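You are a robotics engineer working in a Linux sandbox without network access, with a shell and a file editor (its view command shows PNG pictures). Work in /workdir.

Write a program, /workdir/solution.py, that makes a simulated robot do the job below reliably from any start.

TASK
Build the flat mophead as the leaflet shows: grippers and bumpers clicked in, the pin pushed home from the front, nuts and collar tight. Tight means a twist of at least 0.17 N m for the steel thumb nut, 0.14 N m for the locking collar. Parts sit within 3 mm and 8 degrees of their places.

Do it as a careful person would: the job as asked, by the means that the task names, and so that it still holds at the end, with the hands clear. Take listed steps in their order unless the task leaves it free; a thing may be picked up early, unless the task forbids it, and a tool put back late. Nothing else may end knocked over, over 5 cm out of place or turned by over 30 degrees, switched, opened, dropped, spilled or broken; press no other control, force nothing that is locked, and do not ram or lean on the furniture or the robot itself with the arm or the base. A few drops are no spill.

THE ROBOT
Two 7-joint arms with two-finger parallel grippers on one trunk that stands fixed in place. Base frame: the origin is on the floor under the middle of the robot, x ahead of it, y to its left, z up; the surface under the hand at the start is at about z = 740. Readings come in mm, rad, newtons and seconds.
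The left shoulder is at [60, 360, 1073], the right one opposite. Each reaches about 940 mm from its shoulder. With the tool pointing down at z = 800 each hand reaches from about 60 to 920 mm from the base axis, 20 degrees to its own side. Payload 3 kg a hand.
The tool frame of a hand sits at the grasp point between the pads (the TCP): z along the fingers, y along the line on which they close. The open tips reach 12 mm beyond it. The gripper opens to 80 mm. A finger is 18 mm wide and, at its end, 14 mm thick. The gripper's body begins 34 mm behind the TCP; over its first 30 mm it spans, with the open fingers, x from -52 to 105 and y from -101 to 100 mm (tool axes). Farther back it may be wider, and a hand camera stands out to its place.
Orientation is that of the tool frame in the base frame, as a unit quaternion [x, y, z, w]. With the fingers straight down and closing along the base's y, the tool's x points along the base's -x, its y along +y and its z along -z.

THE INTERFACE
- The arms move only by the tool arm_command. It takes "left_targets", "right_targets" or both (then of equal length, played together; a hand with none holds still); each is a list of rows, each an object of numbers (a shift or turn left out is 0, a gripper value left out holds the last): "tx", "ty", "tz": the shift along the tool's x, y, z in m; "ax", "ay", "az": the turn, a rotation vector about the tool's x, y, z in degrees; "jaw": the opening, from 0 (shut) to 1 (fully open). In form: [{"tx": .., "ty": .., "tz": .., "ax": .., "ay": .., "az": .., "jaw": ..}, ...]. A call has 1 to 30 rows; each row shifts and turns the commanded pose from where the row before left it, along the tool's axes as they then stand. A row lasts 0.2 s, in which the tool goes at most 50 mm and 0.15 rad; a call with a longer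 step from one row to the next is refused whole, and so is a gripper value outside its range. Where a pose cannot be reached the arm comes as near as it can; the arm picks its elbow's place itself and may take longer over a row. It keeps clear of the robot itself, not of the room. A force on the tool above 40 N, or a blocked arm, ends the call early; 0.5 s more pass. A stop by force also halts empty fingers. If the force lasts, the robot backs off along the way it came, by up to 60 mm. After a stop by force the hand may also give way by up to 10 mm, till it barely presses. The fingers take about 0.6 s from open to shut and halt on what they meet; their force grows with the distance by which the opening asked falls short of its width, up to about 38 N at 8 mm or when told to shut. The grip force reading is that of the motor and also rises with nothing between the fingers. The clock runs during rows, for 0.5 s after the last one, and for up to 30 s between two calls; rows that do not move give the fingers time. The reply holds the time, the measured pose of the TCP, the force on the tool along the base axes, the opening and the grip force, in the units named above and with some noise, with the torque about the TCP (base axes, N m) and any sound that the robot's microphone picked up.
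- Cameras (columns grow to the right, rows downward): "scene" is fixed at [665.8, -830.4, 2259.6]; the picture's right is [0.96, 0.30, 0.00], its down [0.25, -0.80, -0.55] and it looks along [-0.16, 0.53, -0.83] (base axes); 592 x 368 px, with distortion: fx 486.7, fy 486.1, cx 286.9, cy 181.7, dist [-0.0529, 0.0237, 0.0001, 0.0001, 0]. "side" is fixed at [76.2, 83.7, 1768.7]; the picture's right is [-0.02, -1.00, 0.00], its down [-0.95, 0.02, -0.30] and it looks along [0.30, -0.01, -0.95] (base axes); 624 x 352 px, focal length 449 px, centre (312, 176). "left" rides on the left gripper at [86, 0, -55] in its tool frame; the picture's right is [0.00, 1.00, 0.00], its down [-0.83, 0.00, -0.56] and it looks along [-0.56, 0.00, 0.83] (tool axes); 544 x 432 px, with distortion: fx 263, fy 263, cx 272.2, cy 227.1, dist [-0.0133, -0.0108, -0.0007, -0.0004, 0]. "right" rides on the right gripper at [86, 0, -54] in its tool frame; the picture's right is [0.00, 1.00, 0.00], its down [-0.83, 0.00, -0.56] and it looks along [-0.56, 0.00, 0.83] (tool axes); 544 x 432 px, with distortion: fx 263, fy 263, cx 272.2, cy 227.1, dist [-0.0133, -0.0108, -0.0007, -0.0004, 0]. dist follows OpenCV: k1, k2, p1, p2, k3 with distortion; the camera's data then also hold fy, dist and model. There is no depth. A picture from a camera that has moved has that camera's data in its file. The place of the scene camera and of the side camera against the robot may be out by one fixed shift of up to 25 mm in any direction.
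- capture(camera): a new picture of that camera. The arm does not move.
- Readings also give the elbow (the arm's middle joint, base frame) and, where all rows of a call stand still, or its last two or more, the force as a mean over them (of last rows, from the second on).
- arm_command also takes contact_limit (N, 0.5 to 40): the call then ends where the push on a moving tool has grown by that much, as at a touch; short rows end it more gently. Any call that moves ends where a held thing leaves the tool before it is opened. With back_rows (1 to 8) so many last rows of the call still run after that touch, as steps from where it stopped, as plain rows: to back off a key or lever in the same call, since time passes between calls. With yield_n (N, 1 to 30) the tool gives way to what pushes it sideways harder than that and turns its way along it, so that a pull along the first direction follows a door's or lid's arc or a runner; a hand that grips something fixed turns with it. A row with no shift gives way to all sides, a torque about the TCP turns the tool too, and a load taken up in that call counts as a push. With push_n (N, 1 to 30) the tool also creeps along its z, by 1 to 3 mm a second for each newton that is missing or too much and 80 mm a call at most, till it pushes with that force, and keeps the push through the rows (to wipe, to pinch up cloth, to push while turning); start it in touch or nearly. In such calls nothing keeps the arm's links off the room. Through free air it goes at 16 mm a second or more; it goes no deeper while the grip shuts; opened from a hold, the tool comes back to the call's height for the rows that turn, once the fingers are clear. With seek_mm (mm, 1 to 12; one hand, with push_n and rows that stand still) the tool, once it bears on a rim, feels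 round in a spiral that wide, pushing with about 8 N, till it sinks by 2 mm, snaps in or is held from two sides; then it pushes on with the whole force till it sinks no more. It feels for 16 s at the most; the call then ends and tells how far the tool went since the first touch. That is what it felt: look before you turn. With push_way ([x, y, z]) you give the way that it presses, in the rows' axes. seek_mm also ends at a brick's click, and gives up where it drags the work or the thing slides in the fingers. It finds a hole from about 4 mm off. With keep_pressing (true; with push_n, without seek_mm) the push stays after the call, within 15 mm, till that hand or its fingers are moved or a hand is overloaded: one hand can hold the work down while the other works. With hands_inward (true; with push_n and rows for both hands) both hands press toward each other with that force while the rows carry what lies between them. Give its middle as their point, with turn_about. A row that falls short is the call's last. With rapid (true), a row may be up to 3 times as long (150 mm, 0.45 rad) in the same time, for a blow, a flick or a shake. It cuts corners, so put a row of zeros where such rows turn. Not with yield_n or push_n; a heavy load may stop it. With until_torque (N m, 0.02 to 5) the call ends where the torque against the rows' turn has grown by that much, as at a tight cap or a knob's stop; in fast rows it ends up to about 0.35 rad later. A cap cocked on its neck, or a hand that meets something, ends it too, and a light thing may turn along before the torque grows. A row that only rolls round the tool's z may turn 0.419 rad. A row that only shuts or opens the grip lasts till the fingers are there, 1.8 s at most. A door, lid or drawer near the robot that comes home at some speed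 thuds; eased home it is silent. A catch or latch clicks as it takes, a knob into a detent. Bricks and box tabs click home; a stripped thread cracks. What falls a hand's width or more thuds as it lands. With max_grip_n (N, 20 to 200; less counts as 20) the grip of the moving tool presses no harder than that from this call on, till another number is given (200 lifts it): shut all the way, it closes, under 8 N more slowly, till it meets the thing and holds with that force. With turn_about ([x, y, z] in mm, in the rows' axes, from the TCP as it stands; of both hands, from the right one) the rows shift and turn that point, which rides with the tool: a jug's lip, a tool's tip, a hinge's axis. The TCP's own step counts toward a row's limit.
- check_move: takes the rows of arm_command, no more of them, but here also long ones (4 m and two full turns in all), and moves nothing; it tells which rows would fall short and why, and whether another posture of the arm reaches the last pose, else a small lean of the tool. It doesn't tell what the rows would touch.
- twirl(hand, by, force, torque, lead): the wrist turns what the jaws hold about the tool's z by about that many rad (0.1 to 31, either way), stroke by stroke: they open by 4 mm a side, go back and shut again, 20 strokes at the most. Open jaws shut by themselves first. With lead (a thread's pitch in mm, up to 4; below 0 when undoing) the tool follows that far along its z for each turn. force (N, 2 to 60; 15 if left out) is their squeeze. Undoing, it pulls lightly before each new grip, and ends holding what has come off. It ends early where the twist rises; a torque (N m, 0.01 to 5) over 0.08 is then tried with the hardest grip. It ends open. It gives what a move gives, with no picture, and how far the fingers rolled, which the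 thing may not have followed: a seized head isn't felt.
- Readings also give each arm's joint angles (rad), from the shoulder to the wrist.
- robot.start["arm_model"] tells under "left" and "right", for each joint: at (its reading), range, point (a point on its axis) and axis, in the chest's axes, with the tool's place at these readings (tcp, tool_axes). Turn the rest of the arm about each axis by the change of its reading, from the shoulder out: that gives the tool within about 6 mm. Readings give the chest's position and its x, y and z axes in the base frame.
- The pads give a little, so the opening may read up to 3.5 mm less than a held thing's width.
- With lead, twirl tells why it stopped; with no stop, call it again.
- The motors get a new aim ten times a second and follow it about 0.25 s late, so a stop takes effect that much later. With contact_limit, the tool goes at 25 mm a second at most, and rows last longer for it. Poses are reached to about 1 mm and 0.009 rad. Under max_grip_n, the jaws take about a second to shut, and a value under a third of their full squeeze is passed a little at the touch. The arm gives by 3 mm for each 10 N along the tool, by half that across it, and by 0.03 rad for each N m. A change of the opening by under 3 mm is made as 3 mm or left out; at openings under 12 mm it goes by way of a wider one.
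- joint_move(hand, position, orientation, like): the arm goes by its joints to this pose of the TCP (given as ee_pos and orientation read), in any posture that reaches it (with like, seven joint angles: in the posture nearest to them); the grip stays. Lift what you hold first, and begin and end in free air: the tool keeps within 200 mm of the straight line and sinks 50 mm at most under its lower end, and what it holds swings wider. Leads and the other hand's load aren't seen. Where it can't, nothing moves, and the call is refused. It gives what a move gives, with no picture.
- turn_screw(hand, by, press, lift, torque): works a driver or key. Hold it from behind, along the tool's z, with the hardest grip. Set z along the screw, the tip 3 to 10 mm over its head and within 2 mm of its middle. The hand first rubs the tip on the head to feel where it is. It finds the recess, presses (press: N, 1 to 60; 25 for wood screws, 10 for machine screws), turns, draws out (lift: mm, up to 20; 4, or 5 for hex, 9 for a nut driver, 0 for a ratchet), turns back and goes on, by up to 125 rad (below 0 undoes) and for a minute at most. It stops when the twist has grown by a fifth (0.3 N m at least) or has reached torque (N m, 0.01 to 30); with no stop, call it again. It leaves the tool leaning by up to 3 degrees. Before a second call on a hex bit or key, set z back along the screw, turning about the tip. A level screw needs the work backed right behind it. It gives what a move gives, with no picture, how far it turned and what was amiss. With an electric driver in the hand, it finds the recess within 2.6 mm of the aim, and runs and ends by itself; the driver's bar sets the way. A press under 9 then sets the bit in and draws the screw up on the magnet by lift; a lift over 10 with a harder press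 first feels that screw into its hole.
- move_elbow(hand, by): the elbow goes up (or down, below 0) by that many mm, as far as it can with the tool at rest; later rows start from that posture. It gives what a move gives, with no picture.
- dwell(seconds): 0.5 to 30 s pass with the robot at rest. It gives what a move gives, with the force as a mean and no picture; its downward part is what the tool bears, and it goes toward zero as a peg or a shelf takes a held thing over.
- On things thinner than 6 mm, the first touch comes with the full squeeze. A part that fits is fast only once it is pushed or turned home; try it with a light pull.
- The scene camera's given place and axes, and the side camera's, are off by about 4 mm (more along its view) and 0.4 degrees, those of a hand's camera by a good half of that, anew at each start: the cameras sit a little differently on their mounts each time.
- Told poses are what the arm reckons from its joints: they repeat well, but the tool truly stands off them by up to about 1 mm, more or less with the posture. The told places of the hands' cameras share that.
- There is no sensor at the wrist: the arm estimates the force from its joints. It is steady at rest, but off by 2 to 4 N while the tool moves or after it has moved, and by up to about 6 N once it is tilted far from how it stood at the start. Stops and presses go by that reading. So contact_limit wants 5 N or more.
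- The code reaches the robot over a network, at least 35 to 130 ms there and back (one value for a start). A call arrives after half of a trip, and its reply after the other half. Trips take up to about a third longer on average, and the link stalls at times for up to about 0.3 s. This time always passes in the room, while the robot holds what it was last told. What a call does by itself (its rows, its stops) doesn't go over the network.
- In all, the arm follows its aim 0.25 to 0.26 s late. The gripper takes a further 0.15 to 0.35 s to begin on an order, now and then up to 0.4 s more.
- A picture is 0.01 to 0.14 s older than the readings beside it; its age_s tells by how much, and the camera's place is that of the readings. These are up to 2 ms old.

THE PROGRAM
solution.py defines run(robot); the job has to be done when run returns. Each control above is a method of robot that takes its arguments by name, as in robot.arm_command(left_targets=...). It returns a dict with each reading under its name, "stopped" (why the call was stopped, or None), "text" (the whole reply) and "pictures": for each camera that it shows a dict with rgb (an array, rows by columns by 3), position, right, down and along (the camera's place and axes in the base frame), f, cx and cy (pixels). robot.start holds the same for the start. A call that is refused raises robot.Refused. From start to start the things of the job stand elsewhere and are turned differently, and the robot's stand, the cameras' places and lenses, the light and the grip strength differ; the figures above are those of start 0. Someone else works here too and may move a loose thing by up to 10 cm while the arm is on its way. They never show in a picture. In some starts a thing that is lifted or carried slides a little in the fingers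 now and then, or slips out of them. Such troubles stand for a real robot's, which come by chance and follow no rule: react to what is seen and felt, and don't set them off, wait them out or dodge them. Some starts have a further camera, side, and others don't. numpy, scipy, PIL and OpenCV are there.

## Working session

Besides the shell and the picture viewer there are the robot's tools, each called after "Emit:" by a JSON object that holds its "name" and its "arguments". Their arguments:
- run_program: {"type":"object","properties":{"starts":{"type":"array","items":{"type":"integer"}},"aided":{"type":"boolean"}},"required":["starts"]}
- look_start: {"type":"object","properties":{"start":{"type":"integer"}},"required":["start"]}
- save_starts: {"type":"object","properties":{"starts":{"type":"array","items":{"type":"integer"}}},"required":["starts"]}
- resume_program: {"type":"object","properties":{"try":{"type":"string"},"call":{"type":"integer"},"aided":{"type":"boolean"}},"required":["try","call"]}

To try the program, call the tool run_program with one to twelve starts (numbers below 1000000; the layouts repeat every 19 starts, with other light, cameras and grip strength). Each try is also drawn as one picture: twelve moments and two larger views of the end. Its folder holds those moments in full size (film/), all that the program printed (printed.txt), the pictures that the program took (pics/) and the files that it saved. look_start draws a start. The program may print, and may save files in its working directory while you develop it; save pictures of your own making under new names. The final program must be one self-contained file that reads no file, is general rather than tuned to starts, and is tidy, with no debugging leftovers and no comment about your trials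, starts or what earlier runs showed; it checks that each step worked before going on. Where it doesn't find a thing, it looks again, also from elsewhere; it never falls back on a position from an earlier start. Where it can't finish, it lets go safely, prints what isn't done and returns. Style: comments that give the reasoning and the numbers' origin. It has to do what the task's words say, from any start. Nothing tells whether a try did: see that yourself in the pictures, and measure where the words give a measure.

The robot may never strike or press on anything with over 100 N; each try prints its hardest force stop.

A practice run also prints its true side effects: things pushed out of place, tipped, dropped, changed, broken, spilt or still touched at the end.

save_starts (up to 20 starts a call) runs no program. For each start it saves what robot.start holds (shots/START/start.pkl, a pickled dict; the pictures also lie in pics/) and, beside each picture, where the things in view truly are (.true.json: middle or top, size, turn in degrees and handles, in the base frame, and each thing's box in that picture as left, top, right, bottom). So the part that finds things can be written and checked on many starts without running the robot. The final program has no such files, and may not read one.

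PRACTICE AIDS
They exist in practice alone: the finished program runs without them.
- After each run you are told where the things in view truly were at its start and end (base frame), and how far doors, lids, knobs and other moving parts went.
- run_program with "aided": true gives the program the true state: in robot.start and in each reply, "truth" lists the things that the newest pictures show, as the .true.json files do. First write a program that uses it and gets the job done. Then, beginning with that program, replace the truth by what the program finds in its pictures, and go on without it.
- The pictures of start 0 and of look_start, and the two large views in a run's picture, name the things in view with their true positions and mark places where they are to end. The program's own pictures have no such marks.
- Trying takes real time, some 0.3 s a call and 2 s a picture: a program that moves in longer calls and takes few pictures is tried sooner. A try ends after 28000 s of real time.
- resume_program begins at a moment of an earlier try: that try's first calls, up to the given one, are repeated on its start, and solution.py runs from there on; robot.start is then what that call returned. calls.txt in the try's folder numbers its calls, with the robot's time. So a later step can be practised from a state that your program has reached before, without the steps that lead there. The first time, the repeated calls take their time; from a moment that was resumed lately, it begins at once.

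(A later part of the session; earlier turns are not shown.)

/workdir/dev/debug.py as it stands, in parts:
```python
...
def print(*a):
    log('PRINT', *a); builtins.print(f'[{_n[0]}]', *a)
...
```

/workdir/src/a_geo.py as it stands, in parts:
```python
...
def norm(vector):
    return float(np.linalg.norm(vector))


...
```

Emit:
{"name": "run_program", "arguments": {"starts": [226,227,228,229,230,231,232,233,234,235,236,237]}}

```text
start 226: the program ran to its end; ended at 1236 s after 584 calls; force stops 0; side effects: none; picture: runs/065_start226/film.png
truly, at the start (base frame, mm): bare mop frame middle [645.0, 10.0, 766.0], turned 91.0 degrees; saddle clamp middle [531.0, -124.0, 748.0], turned 86.0 degrees; saddle clamp middle [796.0, -1.0, 748.0], turned 72.0 degrees; swivel fork middle [816.0, 177.0, 762.0], turned 103.0 degrees; pole socket middle [501.0, -206.0, 788.0], turned 89.0 degrees; pivot pin middle [510.0, -9.0, 751.0], turned -98.0 degrees; cloth gripper middle [505.0, 218.0, 747.0], turned 55.0 degrees; cloth gripper middle [566.0, 331.0, 747.0], turned -117.0 degrees; cloth gripper middle [681.0, 334.0, 747.0], turned 4.0 degrees; cloth gripper middle [741.0, 236.0, 747.0], turned 61.0 degrees; end bumper middle [799.0, 303.0, 748.0], turned 113.0 degrees; steel thumb nut middle [593.0, -225.0, 747.0], turned 53.0 degrees; end bumper middle [781.0, -291.0, 748.0], turned -113.0 degrees; steel thumb nut middle [507.0, -306.0, 747.0], turned 95.0 degrees; locking collar middle [764.0, -79.0, 751.0], turned 72.0 degrees; socket stand middle [670.0, -280.0, 751.0], turned -90.0 degrees
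truly, at the end (base frame, mm): bare mop frame middle [651.0, 10.0, 766.0], turned 90.0 degrees; saddle clamp middle [651.0, 62.0, 766.0], turned 90.0 degrees; saddle clamp middle [651.0, -42.0, 766.0], turned -90.0 degrees; swivel fork middle [651.0, 10.0, 772.0], turned 90.0 degrees; pole socket middle [651.0, 10.0, 816.0], turned 90.0 degrees; pivot pin middle [644.0, 10.0, 784.0], turned -89.0 degrees; cloth gripper middle [627.0, 134.0, 758.0], turned 71.0 degrees; cloth gripper middle [675.0, -114.0, 758.0], turned -118.0 degrees; cloth gripper middle [675.0, 134.0, 758.0], turned -11.0 degrees; cloth gripper middle [627.0, -114.0, 758.0], turned 91.0 degrees; end bumper middle [650.0, 186.0, 758.0], turned 90.0 degrees; steel thumb nut middle [651.0, 74.0, 781.0], turned 0.0 degrees; end bumper middle [651.0, -166.0, 758.0], turned -90.0 degrees; steel thumb nut middle [651.0, -54.0, 781.0], turned 105.0 degrees; locking collar middle [651.0, 10.0, 857.0], turned 102.0 degrees; socket stand middle [670.0, -280.0, 751.0], turned -90.0 degrees
Trouble in fitting cloth gripper 1: the cloth gripper is not where it was.
The mophead is built.

start 227: the program ran to its end; ended at 1224 s after 562 calls; force stops 0; side effects: none; picture: runs/065_start227/film.png
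truly, at the start (base frame, mm): bare mop frame middle [658.0, 20.0, 766.0], turned -90.0 degrees; saddle clamp middle [669.0, 409.0, 748.0], turned 143.0 degrees; saddle clamp middle [803.0, -17.0, 748.0], turned 153.0 degrees; swivel fork middle [765.0, 134.0, 762.0], turned -47.0 degrees; pole socket middle [685.0, -362.0, 788.0], turned -117.0 degrees; pivot pin middle [559.0, -81.0, 747.0], turned 51.0 degrees; cloth gripper middle [524.0, 339.0, 747.0], turned -173.0 degrees; cloth gripper middle [544.0, 225.0, 747.0], turned 59.0 degrees; cloth gripper middle [699.0, 271.0, 747.0], turned 108.0 degrees; cloth gripper middle [768.0, 230.0, 747.0], turned 67.0 degrees; end bumper middle [741.0, 329.0, 748.0], turned -95.0 degrees; steel thumb nut middle [604.0, -218.0, 747.0], turned 57.0 degrees; end bumper middle [750.0, -214.0, 748.0], turned -96.0 degrees; steel thumb nut middle [548.0, -317.0, 747.0], turned 62.0 degrees; locking collar middle [804.0, -84.0, 751.0], turned -108.0 degrees; socket stand middle [670.0, -280.0, 751.0], turned -90.0 degrees
truly, at the end (base frame, mm): bare mop frame middle [658.0, 24.0, 766.0], turned -91.0 degrees; saddle clamp middle [659.0, 75.0, 766.0], turned 89.0 degrees; saddle clamp middle [658.0, -29.0, 766.0], turned -91.0 degrees; swivel fork middle [659.0, 24.0, 772.0], turned -91.0 degrees; pole socket middle [659.0, 24.0, 816.0], turned -91.0 degrees; pivot pin middle [651.0, 24.0, 784.0], turned -91.0 degrees; cloth gripper middle [636.0, 148.0, 758.0], turned -171.0 degrees; cloth gripper middle [684.0, 147.0, 758.0], turned 69.0 degrees; cloth gripper middle [681.0, -101.0, 758.0], turned 122.0 degrees; cloth gripper middle [633.0, -100.0, 758.0], turned 80.0 degrees; end bumper middle [661.0, 200.0, 758.0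], turned -91.0 degrees; steel thumb nut middle [659.0, 88.0, 781.0], turned 40.0 degrees; end bumper middle [656.0, -152.0, 758.0], turned -91.0 degrees; steel thumb nut middle [657.0, -40.0, 781.0], turned 74.0 degrees; locking collar middle [659.0, 24.0, 857.0], turned -58.0 degrees; socket stand middle [670.0, -280.0, 751.0], turned -90.0 degrees
Trouble in fitting clamp 1: the clamp has shifted far in the fingers.
The mophead is built.

start 228: the program ran to its end; ended at 1155 s after 512 calls; force stops 0; side effects: none; picture: runs/065_start228/film.png
truly, at the start (base frame, mm): bare mop frame middle [452.0, 61.0, 766.0], turned -91.0 degrees; saddle clamp middle [314.0, 389.0, 748.0], turned 39.0 degrees; saddle clamp middle [305.0, 249.0, 748.0], turned 17.0 degrees; swivel fork middle [318.0, 138.0, 762.0], turned -41.0 degrees; pole socket middle [361.0, -133.0, 788.0], turned 131.0 degrees; pivot pin middle [331.0, -73.0, 747.0], turned 109.0 degrees; cloth gripper middle [394.0, 444.0, 747.0], turned 74.0 degrees; cloth gripper middle [376.0, 315.0, 747.0], turned 101.0 degrees; cloth gripper middle [312.0, 329.0, 747.0], turned -178.0 degrees; cloth gripper middle [458.0, 347.0, 747.0], turned 117.0 degrees; end bumper middle [553.0, 333.0, 748.0], turned 123.0 degrees; steel thumb nut middle [402.0, -190.0, 747.0], turned 62.0 degrees; end bumper middle [586.0, -251.0, 748.0], turned -95.0 degrees; steel thumb nut middle [468.0, -308.0, 747.0], turned -82.0 degrees; locking collar middle [545.0, -37.0, 751.0], turned 72.0 degrees; leaflet middle [743.0, 25.0, 873.0], turned -90.0 degrees
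truly, at the end (base frame, mm): bare mop frame middle [454.0, 55.0, 766.0], turned -90.0 degrees; saddle clamp middle [455.0, 107.0, 766.0], turned 90.0 degrees; saddle clamp middle [454.0, 4.0, 766.0], turned -90.0 degrees; swivel fork middle [455.0, 55.0, 772.0], turned -90.0 degrees; pole socket middle [455.0, 55.0, 816.0], turned 90.0 degrees; pivot pin middle [447.0, 55.0, 784.0], turned -90.0 degrees; cloth gripper middle [431.0, 180.0, 758.0], turned 58.0 degrees; cloth gripper middle [430.0, -68.0, 758.0], turned 25.0 degrees; cloth gripper middle [478.0, -69.0, 758.0], turned -177.0 degrees; cloth gripper middle [479.0, 179.0, 758.0], turned 116.0 degrees; end bumper middle [455.0, 231.0, 758.0], turned 90.0 degrees; steel thumb nut middle [455.0, 119.0, 781.0], turned -31.0 degrees; end bumper middle [454.0, -121.0, 758.0], turned 90.0 degrees; steel thumb nut middle [454.0, -9.0, 781.0], turned -69.0 degrees; locking collar middle [455.0, 55.0, 857.0], turned 162.0 degrees; socket stand middle [470.0, -230.0, 751.0], turned -90.0 degrees
The mophead is built.

start 229: the program ran to its end; ended at 1239 s after 566 calls; force stops 1, the hardest at 40 N; side effects: none; picture: runs/065_start229/film.png
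truly, at the start (base frame, mm): bare mop frame middle [564.0, -13.0, 766.0], turned -80.0 degrees; saddle clamp middle [403.0, 117.0, 748.0], turned -91.0 degrees; saddle clamp middle [683.0, -328.0, 748.0], turned -177.0 degrees; swivel fork middle [685.0, 156.0, 762.0], turned -111.0 degrees; pole socket middle [686.0, -14.0, 788.0], turned 33.0 degrees; pivot pin middle [412.0, 16.0, 751.0], turned -63.0 degrees; cloth gripper middle [495.0, 369.0, 747.0], turned 111.0 degrees; cloth gripper middle [485.0, 285.0, 747.0], turned 95.0 degrees; cloth gripper middle [424.0, 294.0, 747.0], turned 120.0 degrees; cloth gripper middle [590.0, 229.0, 747.0], turned 71.0 degrees; end bumper middle [666.0, 285.0, 748.0], turned 172.0 degrees; steel thumb nut middle [462.0, -249.0, 747.0], turned 126.0 degrees; end bumper middle [753.0, -246.0, 748.0], turned -2.0 degrees; steel thumb nut middle [394.0, -254.0, 747.0], turned -25.0 degrees; locking collar middle [680.0, -82.0, 751.0], turned 96.0 degrees; socket stand middle [570.0, -280.0, 751.0], turned -90.0 degrees
truly, at the end (base frame, mm): bare mop frame middle [556.0, -14.0, 766.0], turned -79.0 degrees; saddle clamp middle [567.0, -64.0, 766.0], turned -79.0 degrees; saddle clamp middle [547.0, 37.0, 766.0], turned 101.0 degrees; swivel fork middle [557.0, -14.0, 772.0], turned -79.0 degrees; pole socket middle [557.0, -14.0, 816.0], turned -80.0 degrees; pivot pin middle [550.0, -16.0, 784.0], turned -79.0 degrees; cloth gripper middle [557.0, 112.0, 758.0], turned 108.0 degrees; cloth gripper middle [603.0, -131.0, 758.0], turned 33.0 degrees; cloth gripper middle [556.0, -140.0, 758.0], turned 56.0 degrees; cloth gripper middle [510.0, 103.0, 758.0], turned 96.0 degrees; end bumper middle [523.0, 159.0,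 758.0], turned -79.0 degrees; steel thumb nut middle [544.0, 49.0, 781.0], turned 140.0 degrees; end bumper middle [589.0, -187.0, 758.0], turned -79.0 degrees; steel thumb nut middle [568.0, -77.0, 781.0], turned -22.0 degrees; locking collar middle [557.0, -14.0, 857.0], turned 150.0 degrees; socket stand middle [570.0, -280.0, 751.0], turned -90.0 degrees
Trouble in fitting clamp 2: the clamp is not where it was.
The mophead is built.

start 230: the program ran to its end; ended at 1225 s after 568 calls; force stops 0; side effects: none; picture: runs/065_start230/film.png
truly, at the start (base frame, mm): bare mop frame middle [550.0, 40.0, 766.0], turned -95.0 degrees; saddle clamp middle [657.0, 34.0, 748.0], turned 179.0 degrees; saddle clamp middle [439.0, 187.0, 748.0], turned -173.0 degrees; swivel fork middle [732.0, 433.0, 762.0], turned 161.0 degrees; pole socket middle [504.0, -379.0, 788.0], turned 18.0 degrees; pivot pin middle [429.0, -13.0, 748.0], turned 40.0 degrees; cloth gripper middle [602.0, 413.0, 747.0], turned 100.0 degrees; cloth gripper middle [468.0, 366.0, 747.0], turned 102.0 degrees; cloth gripper middle [449.0, 312.0, 747.0], turned 65.0 degrees; cloth gripper middle [532.0, 368.0, 747.0], turned 83.0 degrees; end bumper middle [680.0, 299.0, 748.0], turned 93.0 degrees; steel thumb nut middle [478.0, -198.0, 747.0], turned 55.0 degrees; end bumper middle [679.0, -251.0, 748.0], turned -113.0 degrees; steel thumb nut middle [417.0, -291.0, 747.0], turned 124.0 degrees; locking collar middle [655.0, -75.0, 751.0], turned 88.0 degrees; pin rest middle [426.0, 5.0, 747.0], turned -98.0 degrees
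truly, at the end (base frame, mm): bare mop frame middle [545.0, 44.0, 766.0], turned -95.0 degrees; saddle clamp middle [541.0, -8.0, 766.0], turned -96.0 degrees; saddle clamp middle [550.0, 96.0, 766.0], turned 84.0 degrees; swivel fork middle [546.0, 44.0, 772.0], turned 85.0 degrees; pole socket middle [546.0, 44.0, 816.0], turned 85.0 degrees; pivot pin middle [538.0, 44.0, 784.0], turned -95.0 degrees; cloth gripper middle [533.0, 170.0, 758.0], turned 95.0 degrees; cloth gripper middle [558.0, -82.0, 758.0], turned -146.0 degrees; cloth gripper middle [510.0, -77.0, 758.0], turned 59.0 degrees; cloth gripper middle [581.0, 165.0, 758.0], turned 76.0 degrees; end bumper middle [562.0, 219.0, 758.0], turned 85.0 degrees; steel thumb nut middle [539.0, -20.0, 781.0], turned 63.0 degrees; end bumper middle [529.0, -131.0, 758.0], turned -96.0 degrees; steel thumb nut middle [551.0, 108.0, 781.0], turned 76.0 degrees; locking collar middle [546.0, 44.0, 857.0], turned 113.0 degrees; socket stand middle [570.0, -230.0, 751.0], turned -90.0 degrees
Trouble in fitting cloth gripper 3: the cloth gripper has slipped from the fingers.
The mophead is built.

start 231: the program ran to its end; ended at 1150 s after 511 calls; force stops 0; side effects: none; picture: runs/065_start231/film.png
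truly, at the start (base frame, mm): bare mop frame middle [519.0, 4.0, 766.0], turned -94.0 degrees; saddle clamp middle [660.0, 43.0, 748.0], turned 8.0 degrees; saddle clamp middle [426.0, -296.0, 748.0], turned 72.0 degrees; swivel fork middle [633.0, 207.0, 762.0], turned 26.0 degrees; pole socket middle [389.0, -149.0, 788.0], turned 42.0 degrees; pivot pin middle [403.0, 126.0, 751.0], turned -66.0 degrees; cloth gripper middle [403.0, 226.0, 747.0], turned 74.0 degrees; cloth gripper middle [397.0, 314.0, 747.0], turned 78.0 degrees; cloth gripper middle [592.0, 325.0, 747.0], turned 121.0 degrees; cloth gripper middle [469.0, 248.0, 747.0], turned 87.0 degrees; end bumper middle [644.0, 267.0, 748.0], turned -92.0 degrees; steel thumb nut middle [427.0, -215.0, 747.0], turned 110.0 degrees; end bumper middle [645.0, -206.0, 748.0], turned -45.0 degrees; steel thumb nut middle [535.0, -360.0, 747.0], turned -32.0 degrees; locking collar middle [675.0, -44.0, 751.0], turned 82.0 degrees; socket stand middle [520.0, -280.0, 751.0], turned -90.0 degrees
truly, at the end (base frame, mm): bare mop frame middle [519.0, 4.0, 766.0], turned -93.0 degrees; saddle clamp middle [516.0, -48.0, 766.0], turned -93.0 degrees; saddle clamp middle [521.0, 55.0, 766.0], turned 87.0 degrees; swivel fork middle [519.0, 4.0, 772.0], turned -93.0 degrees; pole socket middle [519.0, 4.0, 816.0], turned 87.0 degrees; pivot pin middle [512.0, 5.0, 784.0], turned -94.0 degrees; cloth gripper middle [488.0, -118.0, 758.0], turned -4.0 degrees; cloth gripper middle [535.0, -121.0, 758.0], turned 93.0 degrees; cloth gripper middle [502.0, 129.0, 758.0], turned 117.0 degrees; cloth gripper middle [550.0, 127.0, 758.0], turned 98.0 degrees; end bumper middle [529.0, 180.0, 758.0], turned -94.0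 degrees; steel thumb nut middle [522.0, 68.0, 781.0], turned 88.0 degrees; end bumper middle [508.0, -171.0, 758.0], turned 87.0 degrees; steel thumb nut middle [515.0, -60.0, 781.0], turned -10.0 degrees; locking collar middle [519.0, 4.0, 857.0], turned 154.0 degrees; socket stand middle [520.0, -280.0, 751.0], turned -90.0 degrees
The mophead is built.

start 232: the program ran to its end; ended at 1254 s after 583 calls; force stops 0; side effects: none; picture: runs/065_start232/film.png
truly, at the start (base frame, mm): bare mop frame middle [610.0, 23.0, 766.0], turned -89.0 degrees; saddle clamp middle [457.0, 106.0, 748.0], turned 41.0 degrees; saddle clamp middle [482.0, -134.0, 748.0], turned 78.0 degrees; swivel fork middle [746.0, 56.0, 762.0], turned -30.0 degrees; pole socket middle [582.0, -206.0, 788.0], turned 163.0 degrees; pivot pin middle [478.0, -54.0, 747.0], turned 78.0 degrees; cloth gripper middle [509.0, 205.0, 747.0], turned -133.0 degrees; cloth gripper middle [545.0, 270.0, 747.0], turned 99.0 degrees; cloth gripper middle [627.0, 358.0, 747.0], turned -82.0 degrees; cloth gripper middle [605.0, 276.0, 747.0], turned 89.0 degrees; end bumper middle [712.0, 330.0, 748.0], turned -57.0 degrees; steel thumb nut middle [491.0, -210.0, 747.0], turned 117.0 degrees; end bumper middle [726.0, -226.0, 748.0], turned -69.0 degrees; steel thumb nut middle [443.0, -265.0, 747.0], turned -156.0 degrees; locking collar middle [750.0, -105.0, 751.0], turned -65.0 degrees; socket stand middle [620.0, -280.0, 751.0], turned -90.0 degrees
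truly, at the end (base frame, mm): bare mop frame middle [606.0, 20.0, 766.0], turned -87.0 degrees; saddle clamp middle [603.0, 71.0, 766.0], turned 93.0 degrees; saddle clamp middle [608.0, -31.0, 766.0], turned -87.0 degrees; swivel fork middle [606.0, 20.0, 772.0], turned -87.0 degrees; pole socket middle [607.0, 20.0, 816.0], turned -87.0 degrees; pivot pin middle [599.0, 19.0, 784.0], turned -86.0 degrees; cloth gripper middle [575.0, 143.0, 758.0], turned -115.0 degrees; cloth gripper middle [637.0, -103.0, 758.0], turned 27.0 degrees; cloth gripper middle [623.0, 145.0, 758.0], turned -81.0 degrees; cloth gripper middle [589.0, -105.0, 758.0], turned 92.0 degrees; end bumper middle [597.0, 196.0, 758.0], turned -87.0 degrees; steel thumb nut middle [609.0, -44.0, 781.0], turned 149.0 degrees; end bumper middle [615.0, -156.0, 758.0], turned 94.0 degrees; steel thumb nut middle [603.0, 84.0, 781.0], turned -105.0 degrees; locking collar middle [607.0, 20.0, 857.0], turned -17.0 degrees; socket stand middle [620.0, -280.0, 751.0], turned -90.0 degrees
Trouble in fitting thumb nut 2: the thumb nut has slipped from the fingers.
The mophead is built.

start 233: the program ran to its end; ended at 1334 s after 635 calls; force stops 0; side effects: none; picture: runs/065_start233/film.png
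truly, at the start (base frame, mm): bare mop frame middle [613.0, 61.0, 766.0], turned -92.0 degrees; saddle clamp middle [468.0, 412.0, 748.0], turned 139.0 degrees; saddle clamp middle [481.0, -280.0, 748.0], turned -17.0 degrees; swivel fork middle [732.0, 227.0, 762.0], turned -8.0 degrees; pole socket middle [733.0, -129.0, 788.0], turned -104.0 degrees; pivot pin middle [511.0, 118.0, 751.0], turned -91.0 degrees; cloth gripper middle [461.0, 290.0, 747.0], turned -166.0 degrees; cloth gripper middle [447.0, 228.0, 747.0], turned 109.0 degrees; cloth gripper middle [675.0, 404.0, 747.0], turned -99.0 degrees; cloth gripper middle [516.0, 206.0, 747.0], turned 125.0 degrees; end bumper middle [708.0, 312.0, 748.0], turned -79.0 degrees; steel thumb nut middle [545.0, -191.0, 747.0], turned -27.0 degrees; end bumper middle [732.0, -234.0, 748.0], turned -62.0 degrees; steel thumb nut middle [487.0, -160.0, 747.0], turned 120.0 degrees; locking collar middle [729.0, 27.0, 751.0], turned 80.0 degrees; socket stand middle [620.0, -230.0, 751.0], turned -90.0 degrees
truly, at the end (base frame, mm): bare mop frame middle [618.0, 60.0, 766.0], turned -90.0 degrees; saddle clamp middle [618.0, 112.0, 766.0], turned 90.0 degrees; saddle clamp middle [618.0, 9.0, 766.0], turned -90.0 degrees; swivel fork middle [618.0, 60.0, 772.0], turned -90.0 degrees; pole socket middle [618.0, 61.0, 816.0], turned -90.0 degrees; pivot pin middle [611.0, 60.0, 784.0], turned -91.0 degrees; cloth gripper middle [642.0, -64.0, 758.0], turned -144.0 degrees; cloth gripper middle [594.0, -63.0, 758.0], turned 122.0 degrees; cloth gripper middle [594.0, 185.0, 758.0], turned -99.0 degrees; cloth gripper middle [642.0, 184.0, 758.0], turned 140.0 degrees; end bumper middle [618.0, 236.0, 758.0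], turned -90.0 degrees; steel thumb nut middle [618.0, 124.0, 781.0], turned -3.0 degrees; end bumper middle [618.0, -116.0, 758.0], turned -90.0 degrees; steel thumb nut middle [618.0, -4.0, 781.0], turned 132.0 degrees; locking collar middle [618.0, 61.0, 857.0], turned -26.0 degrees; socket stand middle [620.0, -230.0, 751.0], turned -90.0 degrees
Trouble in fitting the pin: the pin does not go in.
The mophead is built.

start 234: the program ran to its end; ended at 1208 s after 512 calls; force stops 0; side effects: none; picture: runs/065_start234/film.png
truly, at the start (base frame, mm): bare mop frame middle [665.0, 126.0, 766.0], turned -81.0 degrees; saddle clamp middle [804.0, 206.0, 748.0], turned 10.0 degrees; saddle clamp middle [576.0, -192.0, 748.0], turned 36.0 degrees; swivel fork middle [531.0, 262.0, 762.0], turned 126.0 degrees; pole socket middle [693.0, -330.0, 788.0], turned -44.0 degrees; pivot pin middle [505.0, 60.0, 747.0], turned -117.0 degrees; cloth gripper middle [544.0, 473.0, 747.0], turned 74.0 degrees; cloth gripper middle [497.0, 387.0, 747.0], turned 54.0 degrees; cloth gripper middle [605.0, 435.0, 747.0], turned 110.0 degrees; cloth gripper middle [651.0, 370.0, 747.0], turned 105.0 degrees; end bumper middle [753.0, 404.0, 748.0], turned -100.0 degrees; steel thumb nut middle [527.0, -74.0, 747.0], turned 88.0 degrees; end bumper middle [784.0, -163.0, 748.0], turned 148.0 degrees; steel thumb nut middle [646.0, -260.0, 747.0], turned -142.0 degrees; locking collar middle [808.0, 90.0, 751.0], turned 113.0 degrees; pin rest middle [542.0, 110.0, 747.0], turned -90.0 degrees
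truly, at the end (base frame, mm): bare mop frame middle [665.0, 119.0, 766.0], turned -81.0 degrees; saddle clamp middle [673.0, 68.0, 766.0], turned -81.0 degrees; saddle clamp middle [658.0, 170.0, 766.0], turned 98.0 degrees; swivel fork middle [666.0, 119.0, 772.0], turned 99.0 degrees; pole socket middle [666.0, 119.0, 816.0], turned -81.0 degrees; pivot pin middle [658.0, 117.0, 784.0], turned -81.0 degrees; cloth gripper middle [623.0, 238.0, 758.0], turned 67.0 degrees; cloth gripper middle [708.0, 0.0, 758.0], turned 70.0 degrees; cloth gripper middle [661.0, -7.0, 758.0], turned 104.0 degrees; cloth gripper middle [670.0, 245.0, 758.0], turned 113.0 degrees; end bumper middle [638.0, 293.0, 758.0], turned -81.0 degrees; steel thumb nut middle [675.0, 56.0, 781.0], turned 94.0 degrees; end bumper middle [692.0, -55.0, 758.0], turned 99.0 degrees; steel thumb nut middle [656.0, 182.0, 781.0], turned -17.0 degrees; locking collar middle [666.0, 119.0, 857.0], turned -148.0 degrees; pin rest middle [542.0, 110.0, 747.0], turned -90.0 degrees
The mophead is built.

start 235: the program ran to its end; ended at 1259 s after 578 calls; force stops 0; side effects: none; picture: runs/065_start235/film.png
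truly, at the start (base frame, mm): bare mop frame middle [645.0, 38.0, 766.0], turned -88.0 degrees; saddle clamp middle [740.0, 368.0, 748.0], turned -129.0 degrees; saddle clamp middle [785.0, -39.0, 748.0], turned 58.0 degrees; swivel fork middle [751.0, 112.0, 762.0], turned -93.0 degrees; pole socket middle [524.0, -431.0, 788.0], turned -64.0 degrees; pivot pin middle [533.0, -103.0, 747.0], turned -117.0 degrees; cloth gripper middle [548.0, 337.0, 747.0], turned 65.0 degrees; cloth gripper middle [496.0, 179.0, 747.0], turned 54.0 degrees; cloth gripper middle [505.0, 249.0, 747.0], turned 8.0 degrees; cloth gripper middle [675.0, 315.0, 747.0], turned 107.0 degrees; end bumper middle [765.0, 205.0, 748.0], turned -109.0 degrees; steel thumb nut middle [579.0, -200.0, 747.0], turned -43.0 degrees; end bumper middle [827.0, -245.0, 748.0], turned 31.0 degrees; steel thumb nut middle [645.0, -215.0, 747.0], turned 129.0 degrees; locking collar middle [735.0, -190.0, 751.0], turned -78.0 degrees; socket stand middle [670.0, -280.0, 751.0], turned -90.0 degrees
truly, at the end (base frame, mm): bare mop frame middle [646.0, 31.0, 766.0], turned -88.0 degrees; saddle clamp middle [644.0, 82.0, 766.0], turned 92.0 degrees; saddle clamp middle [648.0, -21.0, 766.0], turned -88.0 degrees; swivel fork middle [646.0, 31.0, 772.0], turned -88.0 degrees; pole socket middle [646.0, 31.0, 816.0], turned -88.0 degrees; pivot pin middle [639.0, 31.0, 784.0], turned -87.0 degrees; cloth gripper middle [617.0, 154.0, 758.0], turned 66.0 degrees; cloth gripper middle [675.0, -92.0, 758.0], turned 84.0 degrees; cloth gripper middle [665.0, 156.0, 758.0], turned 27.0 degrees; cloth gripper middle [627.0, -94.0, 758.0], turned 93.0 degrees; end bumper middle [639.0, 207.0, 758.0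], turned -87.0 degrees; steel thumb nut middle [649.0, -33.0, 781.0], turned -26.0 degrees; end bumper middle [653.0, -145.0, 758.0], turned -88.0 degrees; steel thumb nut middle [644.0, 95.0, 781.0], turned 116.0 degrees; locking collar middle [646.0, 31.0, 857.0], turned -90.0 degrees; socket stand middle [670.0, -280.0, 751.0], turned -90.0 degrees
Trouble in fitting cloth gripper 3: the cloth gripper is not where it was.
The mophead is built.

start 236: the program ran to its end; ended at 1205 s after 560 calls; force stops 0; side effects: none; picture: runs/065_start236/film.png
truly, at the start (base frame, mm): bare mop frame middle [615.0, 56.0, 766.0], turned -85.0 degrees; saddle clamp middle [488.0, 155.0, 748.0], turned -80.0 degrees; saddle clamp middle [755.0, 115.0, 748.0], turned -167.0 degrees; swivel fork middle [766.0, 222.0, 762.0], turned 116.0 degrees; pole socket middle [599.0, -389.0, 788.0], turned -129.0 degrees; pivot pin middle [499.0, 1.0, 747.0], turned 129.0 degrees; cloth gripper middle [535.0, 380.0, 747.0], turned 81.0 degrees; cloth gripper middle [473.0, 353.0, 747.0], turned 80.0 degrees; cloth gripper middle [739.0, 408.0, 747.0], turned -18.0 degrees; cloth gripper middle [568.0, 284.0, 747.0], turned 64.0 degrees; end bumper middle [758.0, 351.0, 748.0], turned -79.0 degrees; steel thumb nut middle [462.0, -204.0, 747.0], turned 55.0 degrees; end bumper middle [712.0, -253.0, 748.0], turned -104.0 degrees; steel thumb nut middle [542.0, -241.0, 747.0], turned -119.0 degrees; locking collar middle [747.0, 5.0, 751.0], turned 76.0 degrees; socket stand middle [620.0, -230.0, 751.0], turned -90.0 degrees
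truly, at the end (base frame, mm): bare mop frame middle [615.0, 54.0, 766.0], turned -85.0 degrees; saddle clamp middle [619.0, 2.0, 766.0], turned -85.0 degrees; saddle clamp middle [610.0, 104.0, 766.0], turned 95.0 degrees; swivel fork middle [615.0, 53.0, 772.0], turned 95.0 degrees; pole socket middle [615.0, 53.0, 816.0], turned -85.0 degrees; pivot pin middle [608.0, 52.0, 784.0], turned -85.0 degrees; cloth gripper middle [650.0, -67.0, 758.0], turned 56.0 degrees; cloth gripper middle [602.0, -72.0, 758.0], turned 84.0 degrees; cloth gripper middle [627.0, 180.0, 758.0], turned -12.0 degrees; cloth gripper middle [579.0, 175.0, 758.0], turned 87.0 degrees; end bumper middle [598.0, 229.0, 758.0], turned -85.0 degrees; steel thumb nut middle [621.0, -10.0, 781.0], turned 71.0 degrees; end bumper middle [631.0, -121.0, 758.0], turned -85.0 degrees; steel thumb nut middle [609.0, 118.0, 781.0], turned -87.0 degrees; locking collar middle [615.0, 53.0, 857.0], turned 36.0 degrees; socket stand middle [620.0, -230.0, 751.0], turned -90.0 degrees
Trouble in fitting cloth gripper 2: the cloth gripper is not where it was.
The mophead is built.

start 237: the program ran to its end; ended at 1247 s after 549 calls; force stops 0; side effects: none; picture: runs/065_start237/film.png
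truly, at the start (base frame, mm): bare mop frame middle [552.0, 10.0, 766.0], turned -90.0 degrees; saddle clamp middle [411.0, 160.0, 748.0], turned -124.0 degrees; saddle clamp middle [419.0, -56.0, 748.0], turned 9.0 degrees; swivel fork middle [570.0, 420.0, 762.0], turned -28.0 degrees; pole socket middle [449.0, -136.0, 788.0], turned -21.0 degrees; pivot pin middle [426.0, 38.0, 748.0], turned -23.0 degrees; cloth gripper middle [433.0, 345.0, 747.0], turned 63.0 degrees; cloth gripper middle [446.0, 270.0, 747.0], turned 88.0 degrees; cloth gripper middle [498.0, 347.0, 747.0], turned 92.0 degrees; cloth gripper middle [577.0, 257.0, 747.0], turned -10.0 degrees; end bumper middle [663.0, 204.0, 748.0], turned -126.0 degrees; steel thumb nut middle [500.0, -265.0, 747.0], turned 76.0 degrees; end bumper middle [680.0, -290.0, 748.0], turned -68.0 degrees; steel thumb nut middle [453.0, -310.0, 747.0], turned 114.0 degrees; locking collar middle [669.0, -99.0, 751.0], turned -134.0 degrees; pin rest middle [406.0, 60.0, 747.0], turned -83.0 degrees
truly, at the end (base frame, mm): bare mop frame middle [554.0, 9.0, 766.0], turned -91.0 degrees; saddle clamp middle [555.0, 60.0, 766.0], turned 89.0 degrees; saddle clamp middle [554.0, -42.0, 766.0], turned -91.0 degrees; swivel fork middle [554.0, 9.0, 772.0], turned -91.0 degrees; pole socket middle [554.0, 10.0, 816.0], turned -91.0 degrees; pivot pin middle [547.0, 9.0, 784.0], turned -90.0 degrees; cloth gripper middle [528.0, -114.0, 758.0], turned -58.0 degrees; cloth gripper middle [576.0, -115.0, 758.0], turned 103.0 degrees; cloth gripper middle [532.0, 134.0, 758.0], turned 60.0 degrees; cloth gripper middle [580.0, 133.0, 758.0], turned 4.0 degrees; end bumper middle [557.0, 185.0, 758.0], turned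 -91.0 degrees; steel thumb nut middle [553.0, -55.0, 781.0], turned 117.0 degrees; end bumper middle [551.0, -167.0, 758.0], turned 89.0 degrees; steel thumb nut middle [555.0, 73.0, 781.0], turned 140.0 degrees; locking collar middle [554.0, 10.0, 857.0], turned -76.0 degrees; socket stand middle [570.0, -280.0, 751.0], turned -90.0 degrees
The mophead is built.
```

```bash
cd /workdir && ls runs/065_start229 | head; grep -n -i -E "force|stopp" runs/065_start229/calls.txt | grep -v -i "contact_limit" | head -8 | cut -c1-300; echo; sed -n 1,3p runs/065_start229/calls.txt | cut -c1-200; md5sum solution.py
```

```text
calls.txt
film
film.png
pics
printed.txt
solution.py

1 1.4 s joint_move
2 2.6 s joint_move
3 2.7 s capture
b16478d4b9d8d050fa3d59e07194eb95  solution.py
```

View /workdir/runs/065_start229/film.png

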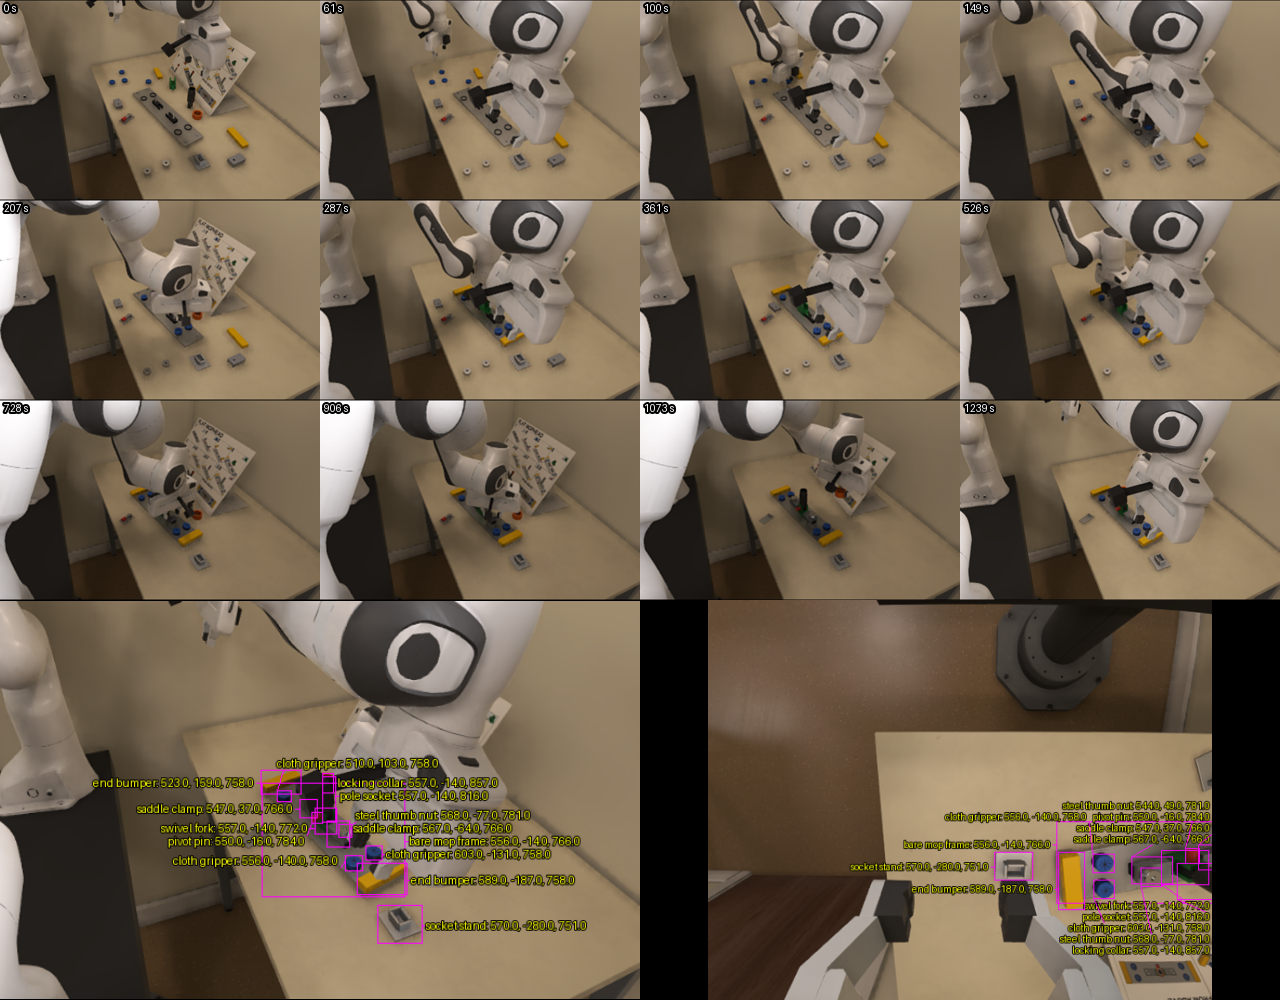

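```bash
cd /workdir && export OMP_NUM_THREADS=1 && for r in 242 243; do grep -n -i -E "above 40|overload|force on the tool (rose|was|exceed)|stopped" runs/064_start$r/log.txt | grep -v -E "as much as was asked|torque|twist" | cut -c1-330 | head -5; done
python3 - <<'E'
import numpy as np
# frame x,y,yaw | clamps | fork | socket | pin | grippers | bumpers | nuts | collar   (true end places as reported)
D={226:((651,10,90),[(651,62),(651,-42)],(651,10),(651,10),(644,10),[(627,134),(675,-114),(675,134),(627,-114)],[(650,186),(651,-166)],[(651,74),(651,-54)],(651,10)),
227:((658,24,-91),[(659,75),(658,-29)],(659,24),(659,24),(651,24),[(636,148),(684,147),(681,-101),(633,-100)],[(661,200),(656,-152)],[(659,88),(657,-40)],(659,24)),
228:((454,55,-90),[(455,107),(454,4)],(455,55),(455,55),(447,55),[(431,180),(430,-68),(478,-69),(479,179)],[(455,231),(454,-121)],[(455,119),(454,-9)],(455,55)),
229:((556,-14,-79),[(567,-64),(547,37)],(557,-14),(557,-14),(550,-16),[(557,112),(603,-131),(556,-140),(510,103)],[(523,159),(589,-187)],[(544,49),(568,-77)],(557,-14)),
230:((545,44,-95),[(541,-8),(550,96)],(546,44),(546,44),(538,44),[(533,170),(558,-82),(510,-77),(581,165)],[(562,219),(529,-131)],[(539,-20),(551,108)],(546,44)),
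231:((519,4,-93),[(516,-48),(521,55)],(519,4),(519,4),(512,5),[(488,-118),(535,-121),(502,129),(550,127)],[(529,180),(508,-171)],[(522,68),(515,-60)],(519,4)),
232:((606,20,-87),[(603,71),(608,-31)],(606,20),(607,20),(599,19),[(575,143),(637,-103),(623,145),(589,-105)],[(597,196),(615,-156)],[(609,-44),(603,84)],(607,20)),
233:((618,60,-90),[(618,112),(618,9)],(618,60),(618,61),(611,60),[(642,-64),(594,-63),(594,185),(642,184)],[(618,236),(618,-116)],[(618,124),(618,-4)],(618,61)),
234:((665,119,-81),[(673,68),(658,170)],(666,119),(666,119),(658,117),[(623,238),(708,0),(661,-7),(670,245)],[(638,293),(692,-55)],[(675,56),(656,182)],(666,119)),
235:((646,31,-88),[(644,82),(648,-21)],(646,31),(646,31),(639,31),[(617,154),(675,-92),(665,156),(627,-94)],[(639,207),(653,-145)],[(649,-33),(644,95)],(646,31)),
236:((615,54,-85),[(619,2),(610,104)],(615,53),(615,53),(608,52),[(650,-67),(602,-72),(627,180),(579,175)],[(598,229),(631,-121)],[(621,-10),(609,118)],(615,53)),
237:((554,9,-91),[(555,60),(554,-42)],(554,9),(554,10),(547,9),[(528,-114),(576,-115),(532,134),(580,133)],[(557,185),(551,-167)],[(553,-55),(555,73)],(554,10))}
for k,(f,cl,fo,so,pin,gr,bu,nu,co) in D.items():
    a=np.radians((f[2]+180)%180-180); R=np.array([[np.cos(a),-np.sin(a)],[np.sin(a),np.cos(a)]])
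    L=lambda p:(np.array(p,float)-f[:2])@R
    e=[np.linalg.norm(np.abs(L(p))-s) for ps,s in((cl,(51.5,0)),([fo,so,co],(0,0)),(gr,(124,24)),(bu,(176,0)),(nu,(64,0))) for p in ps]
    print(k,'worst offset %.1f mm'%max(e),'pin',L(pin).round(1))
E
```

```text
676:[330 t502]   lower<mount L 8 {'push_n': 26} (687.2, 235.8, 765.4; yaw -5.8, lean 0.1) F[-2.5  0.   2.1] Mz0.16 w27.4 g28.7 heard: snap | stopped in row 4 (left hand): the force on the tool passed its limit at 40 N (the readings are from after the stop); the commanded pose is now the measured one
938:[487 t743]   lower<mount R 8 {'push_n': 8, 'seek_mm': 4} (644.8, -8.5, 795.7; yaw 84.0, lean 0.4) F[-0.9  0.1  0.7] Mz0.06 w24.3 g28.6 the right tool went since the first touch: [-0.2, -0.3, -9.8] | stopped in row 8 (right hand): it sank and bears again, or is held from two sides; the commanded pose is now the measured one
1280:[660 t1326]   lower<mount R 8 {'push_n': 8, 'seek_mm': 4} (651.7, 61.2, 845.5; yaw 85.1, lean 0.5) F[-0.5  0.   1.5] Mz0.17 w31.5 g28.7 the right tool went since the first touch: [-1.1, 2.4, -21.8] | stopped in row 8 (right hand): it sank and bears again, or is held from two sides; the commanded pose is now the measured one
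1291:[668 t1340]   lower<mount R 8 {'push_n': 8, 'seek_mm': 4} (650.4, 58.9, 840.4; yaw 84.5, lean 0.3) F[-2.   0.   1.8] Mz0.07 w31.5 g28.5 the right tool went since the first touch: [-1.4, 0.4, -26.8] | stopped in row 8 (right hand): it sank and bears again, or is held from two sides; the commanded pose is now the measured one
1403:[715 t1421]   feed_pin<insert_pin R 8 {'push_n': 12, 'seek_mm': 3} (625.5, 60.3, 792.3; yaw 173.0, lean 45.2) F[-4.   0.7  1.6] Mz-0.12 w13.7 g29.4 right hand out of reach, approached as far as the arm can: row 8 (row 8: the arm would meet the robot's body; short by 0.0 mm and 0.0 rad) | the right tool went since the first 
110:[98 t168]   lower<mount L 8 {'push_n': 26} (686.1, 207.5, 767.2; yaw -50.6, lean 0.0) F[1.9 0.2 1.4] Mz0.2 w27.5 g39.2 heard: snap | stopped in row 4 (left hand): the force on the tool passed its limit at 40 N (the readings are from after the stop); the commanded pose is now the measured one
541:[338 t541]   try_routes<travel<mount L J  (630.8, 64.0, 876.1; yaw -82.1, lean 0.5) F[2.2 1.2 0.9] Mz0.06 w0.0 g22.8 stopped (left hand): the held thing left the tool; the commanded pose is now the measured one
4885:[1264 t2729]   lower<mount R 8 {'push_n': 8, 'seek_mm': 4} (647.3, 87.7, 840.3; yaw 86.2, lean 0.5) F[-0.4 -0.5  1.3] Mz0.1 w31.3 g39.3 the right tool went since the first touch: [-1.8, -0.6, -27.0] | stopped in row 8 (right hand): it sank and bears again, or is held from two sides; the commanded pose is now the measured on
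226 worst offset 1.0 mm pin [-0. -7.]
227 worst offset 1.8 mm pin [ 0.1 -7. ]
228 worst offset 1.4 mm pin [-0. -7.]
229 worst offset 1.3 mm pin [ 0.8 -6.3]
230 worst offset 1.7 mm pin [ 0.6 -7. ]
231 worst offset 1.9 mm pin [-0.6 -7. ]
232 worst offset 1.0 mm pin [ 0.6 -7. ]
233 worst offset 1.0 mm pin [-0. -7.]
234 worst offset 1.1 mm pin [ 0.9 -7.2]
235 worst offset 0.9 mm pin [-0.2 -7. ]
236 worst offset 1.7 mm pin [ 1.4 -7.1]
237 worst offset 1.0 mm pin [ 0.1 -7. ]
```

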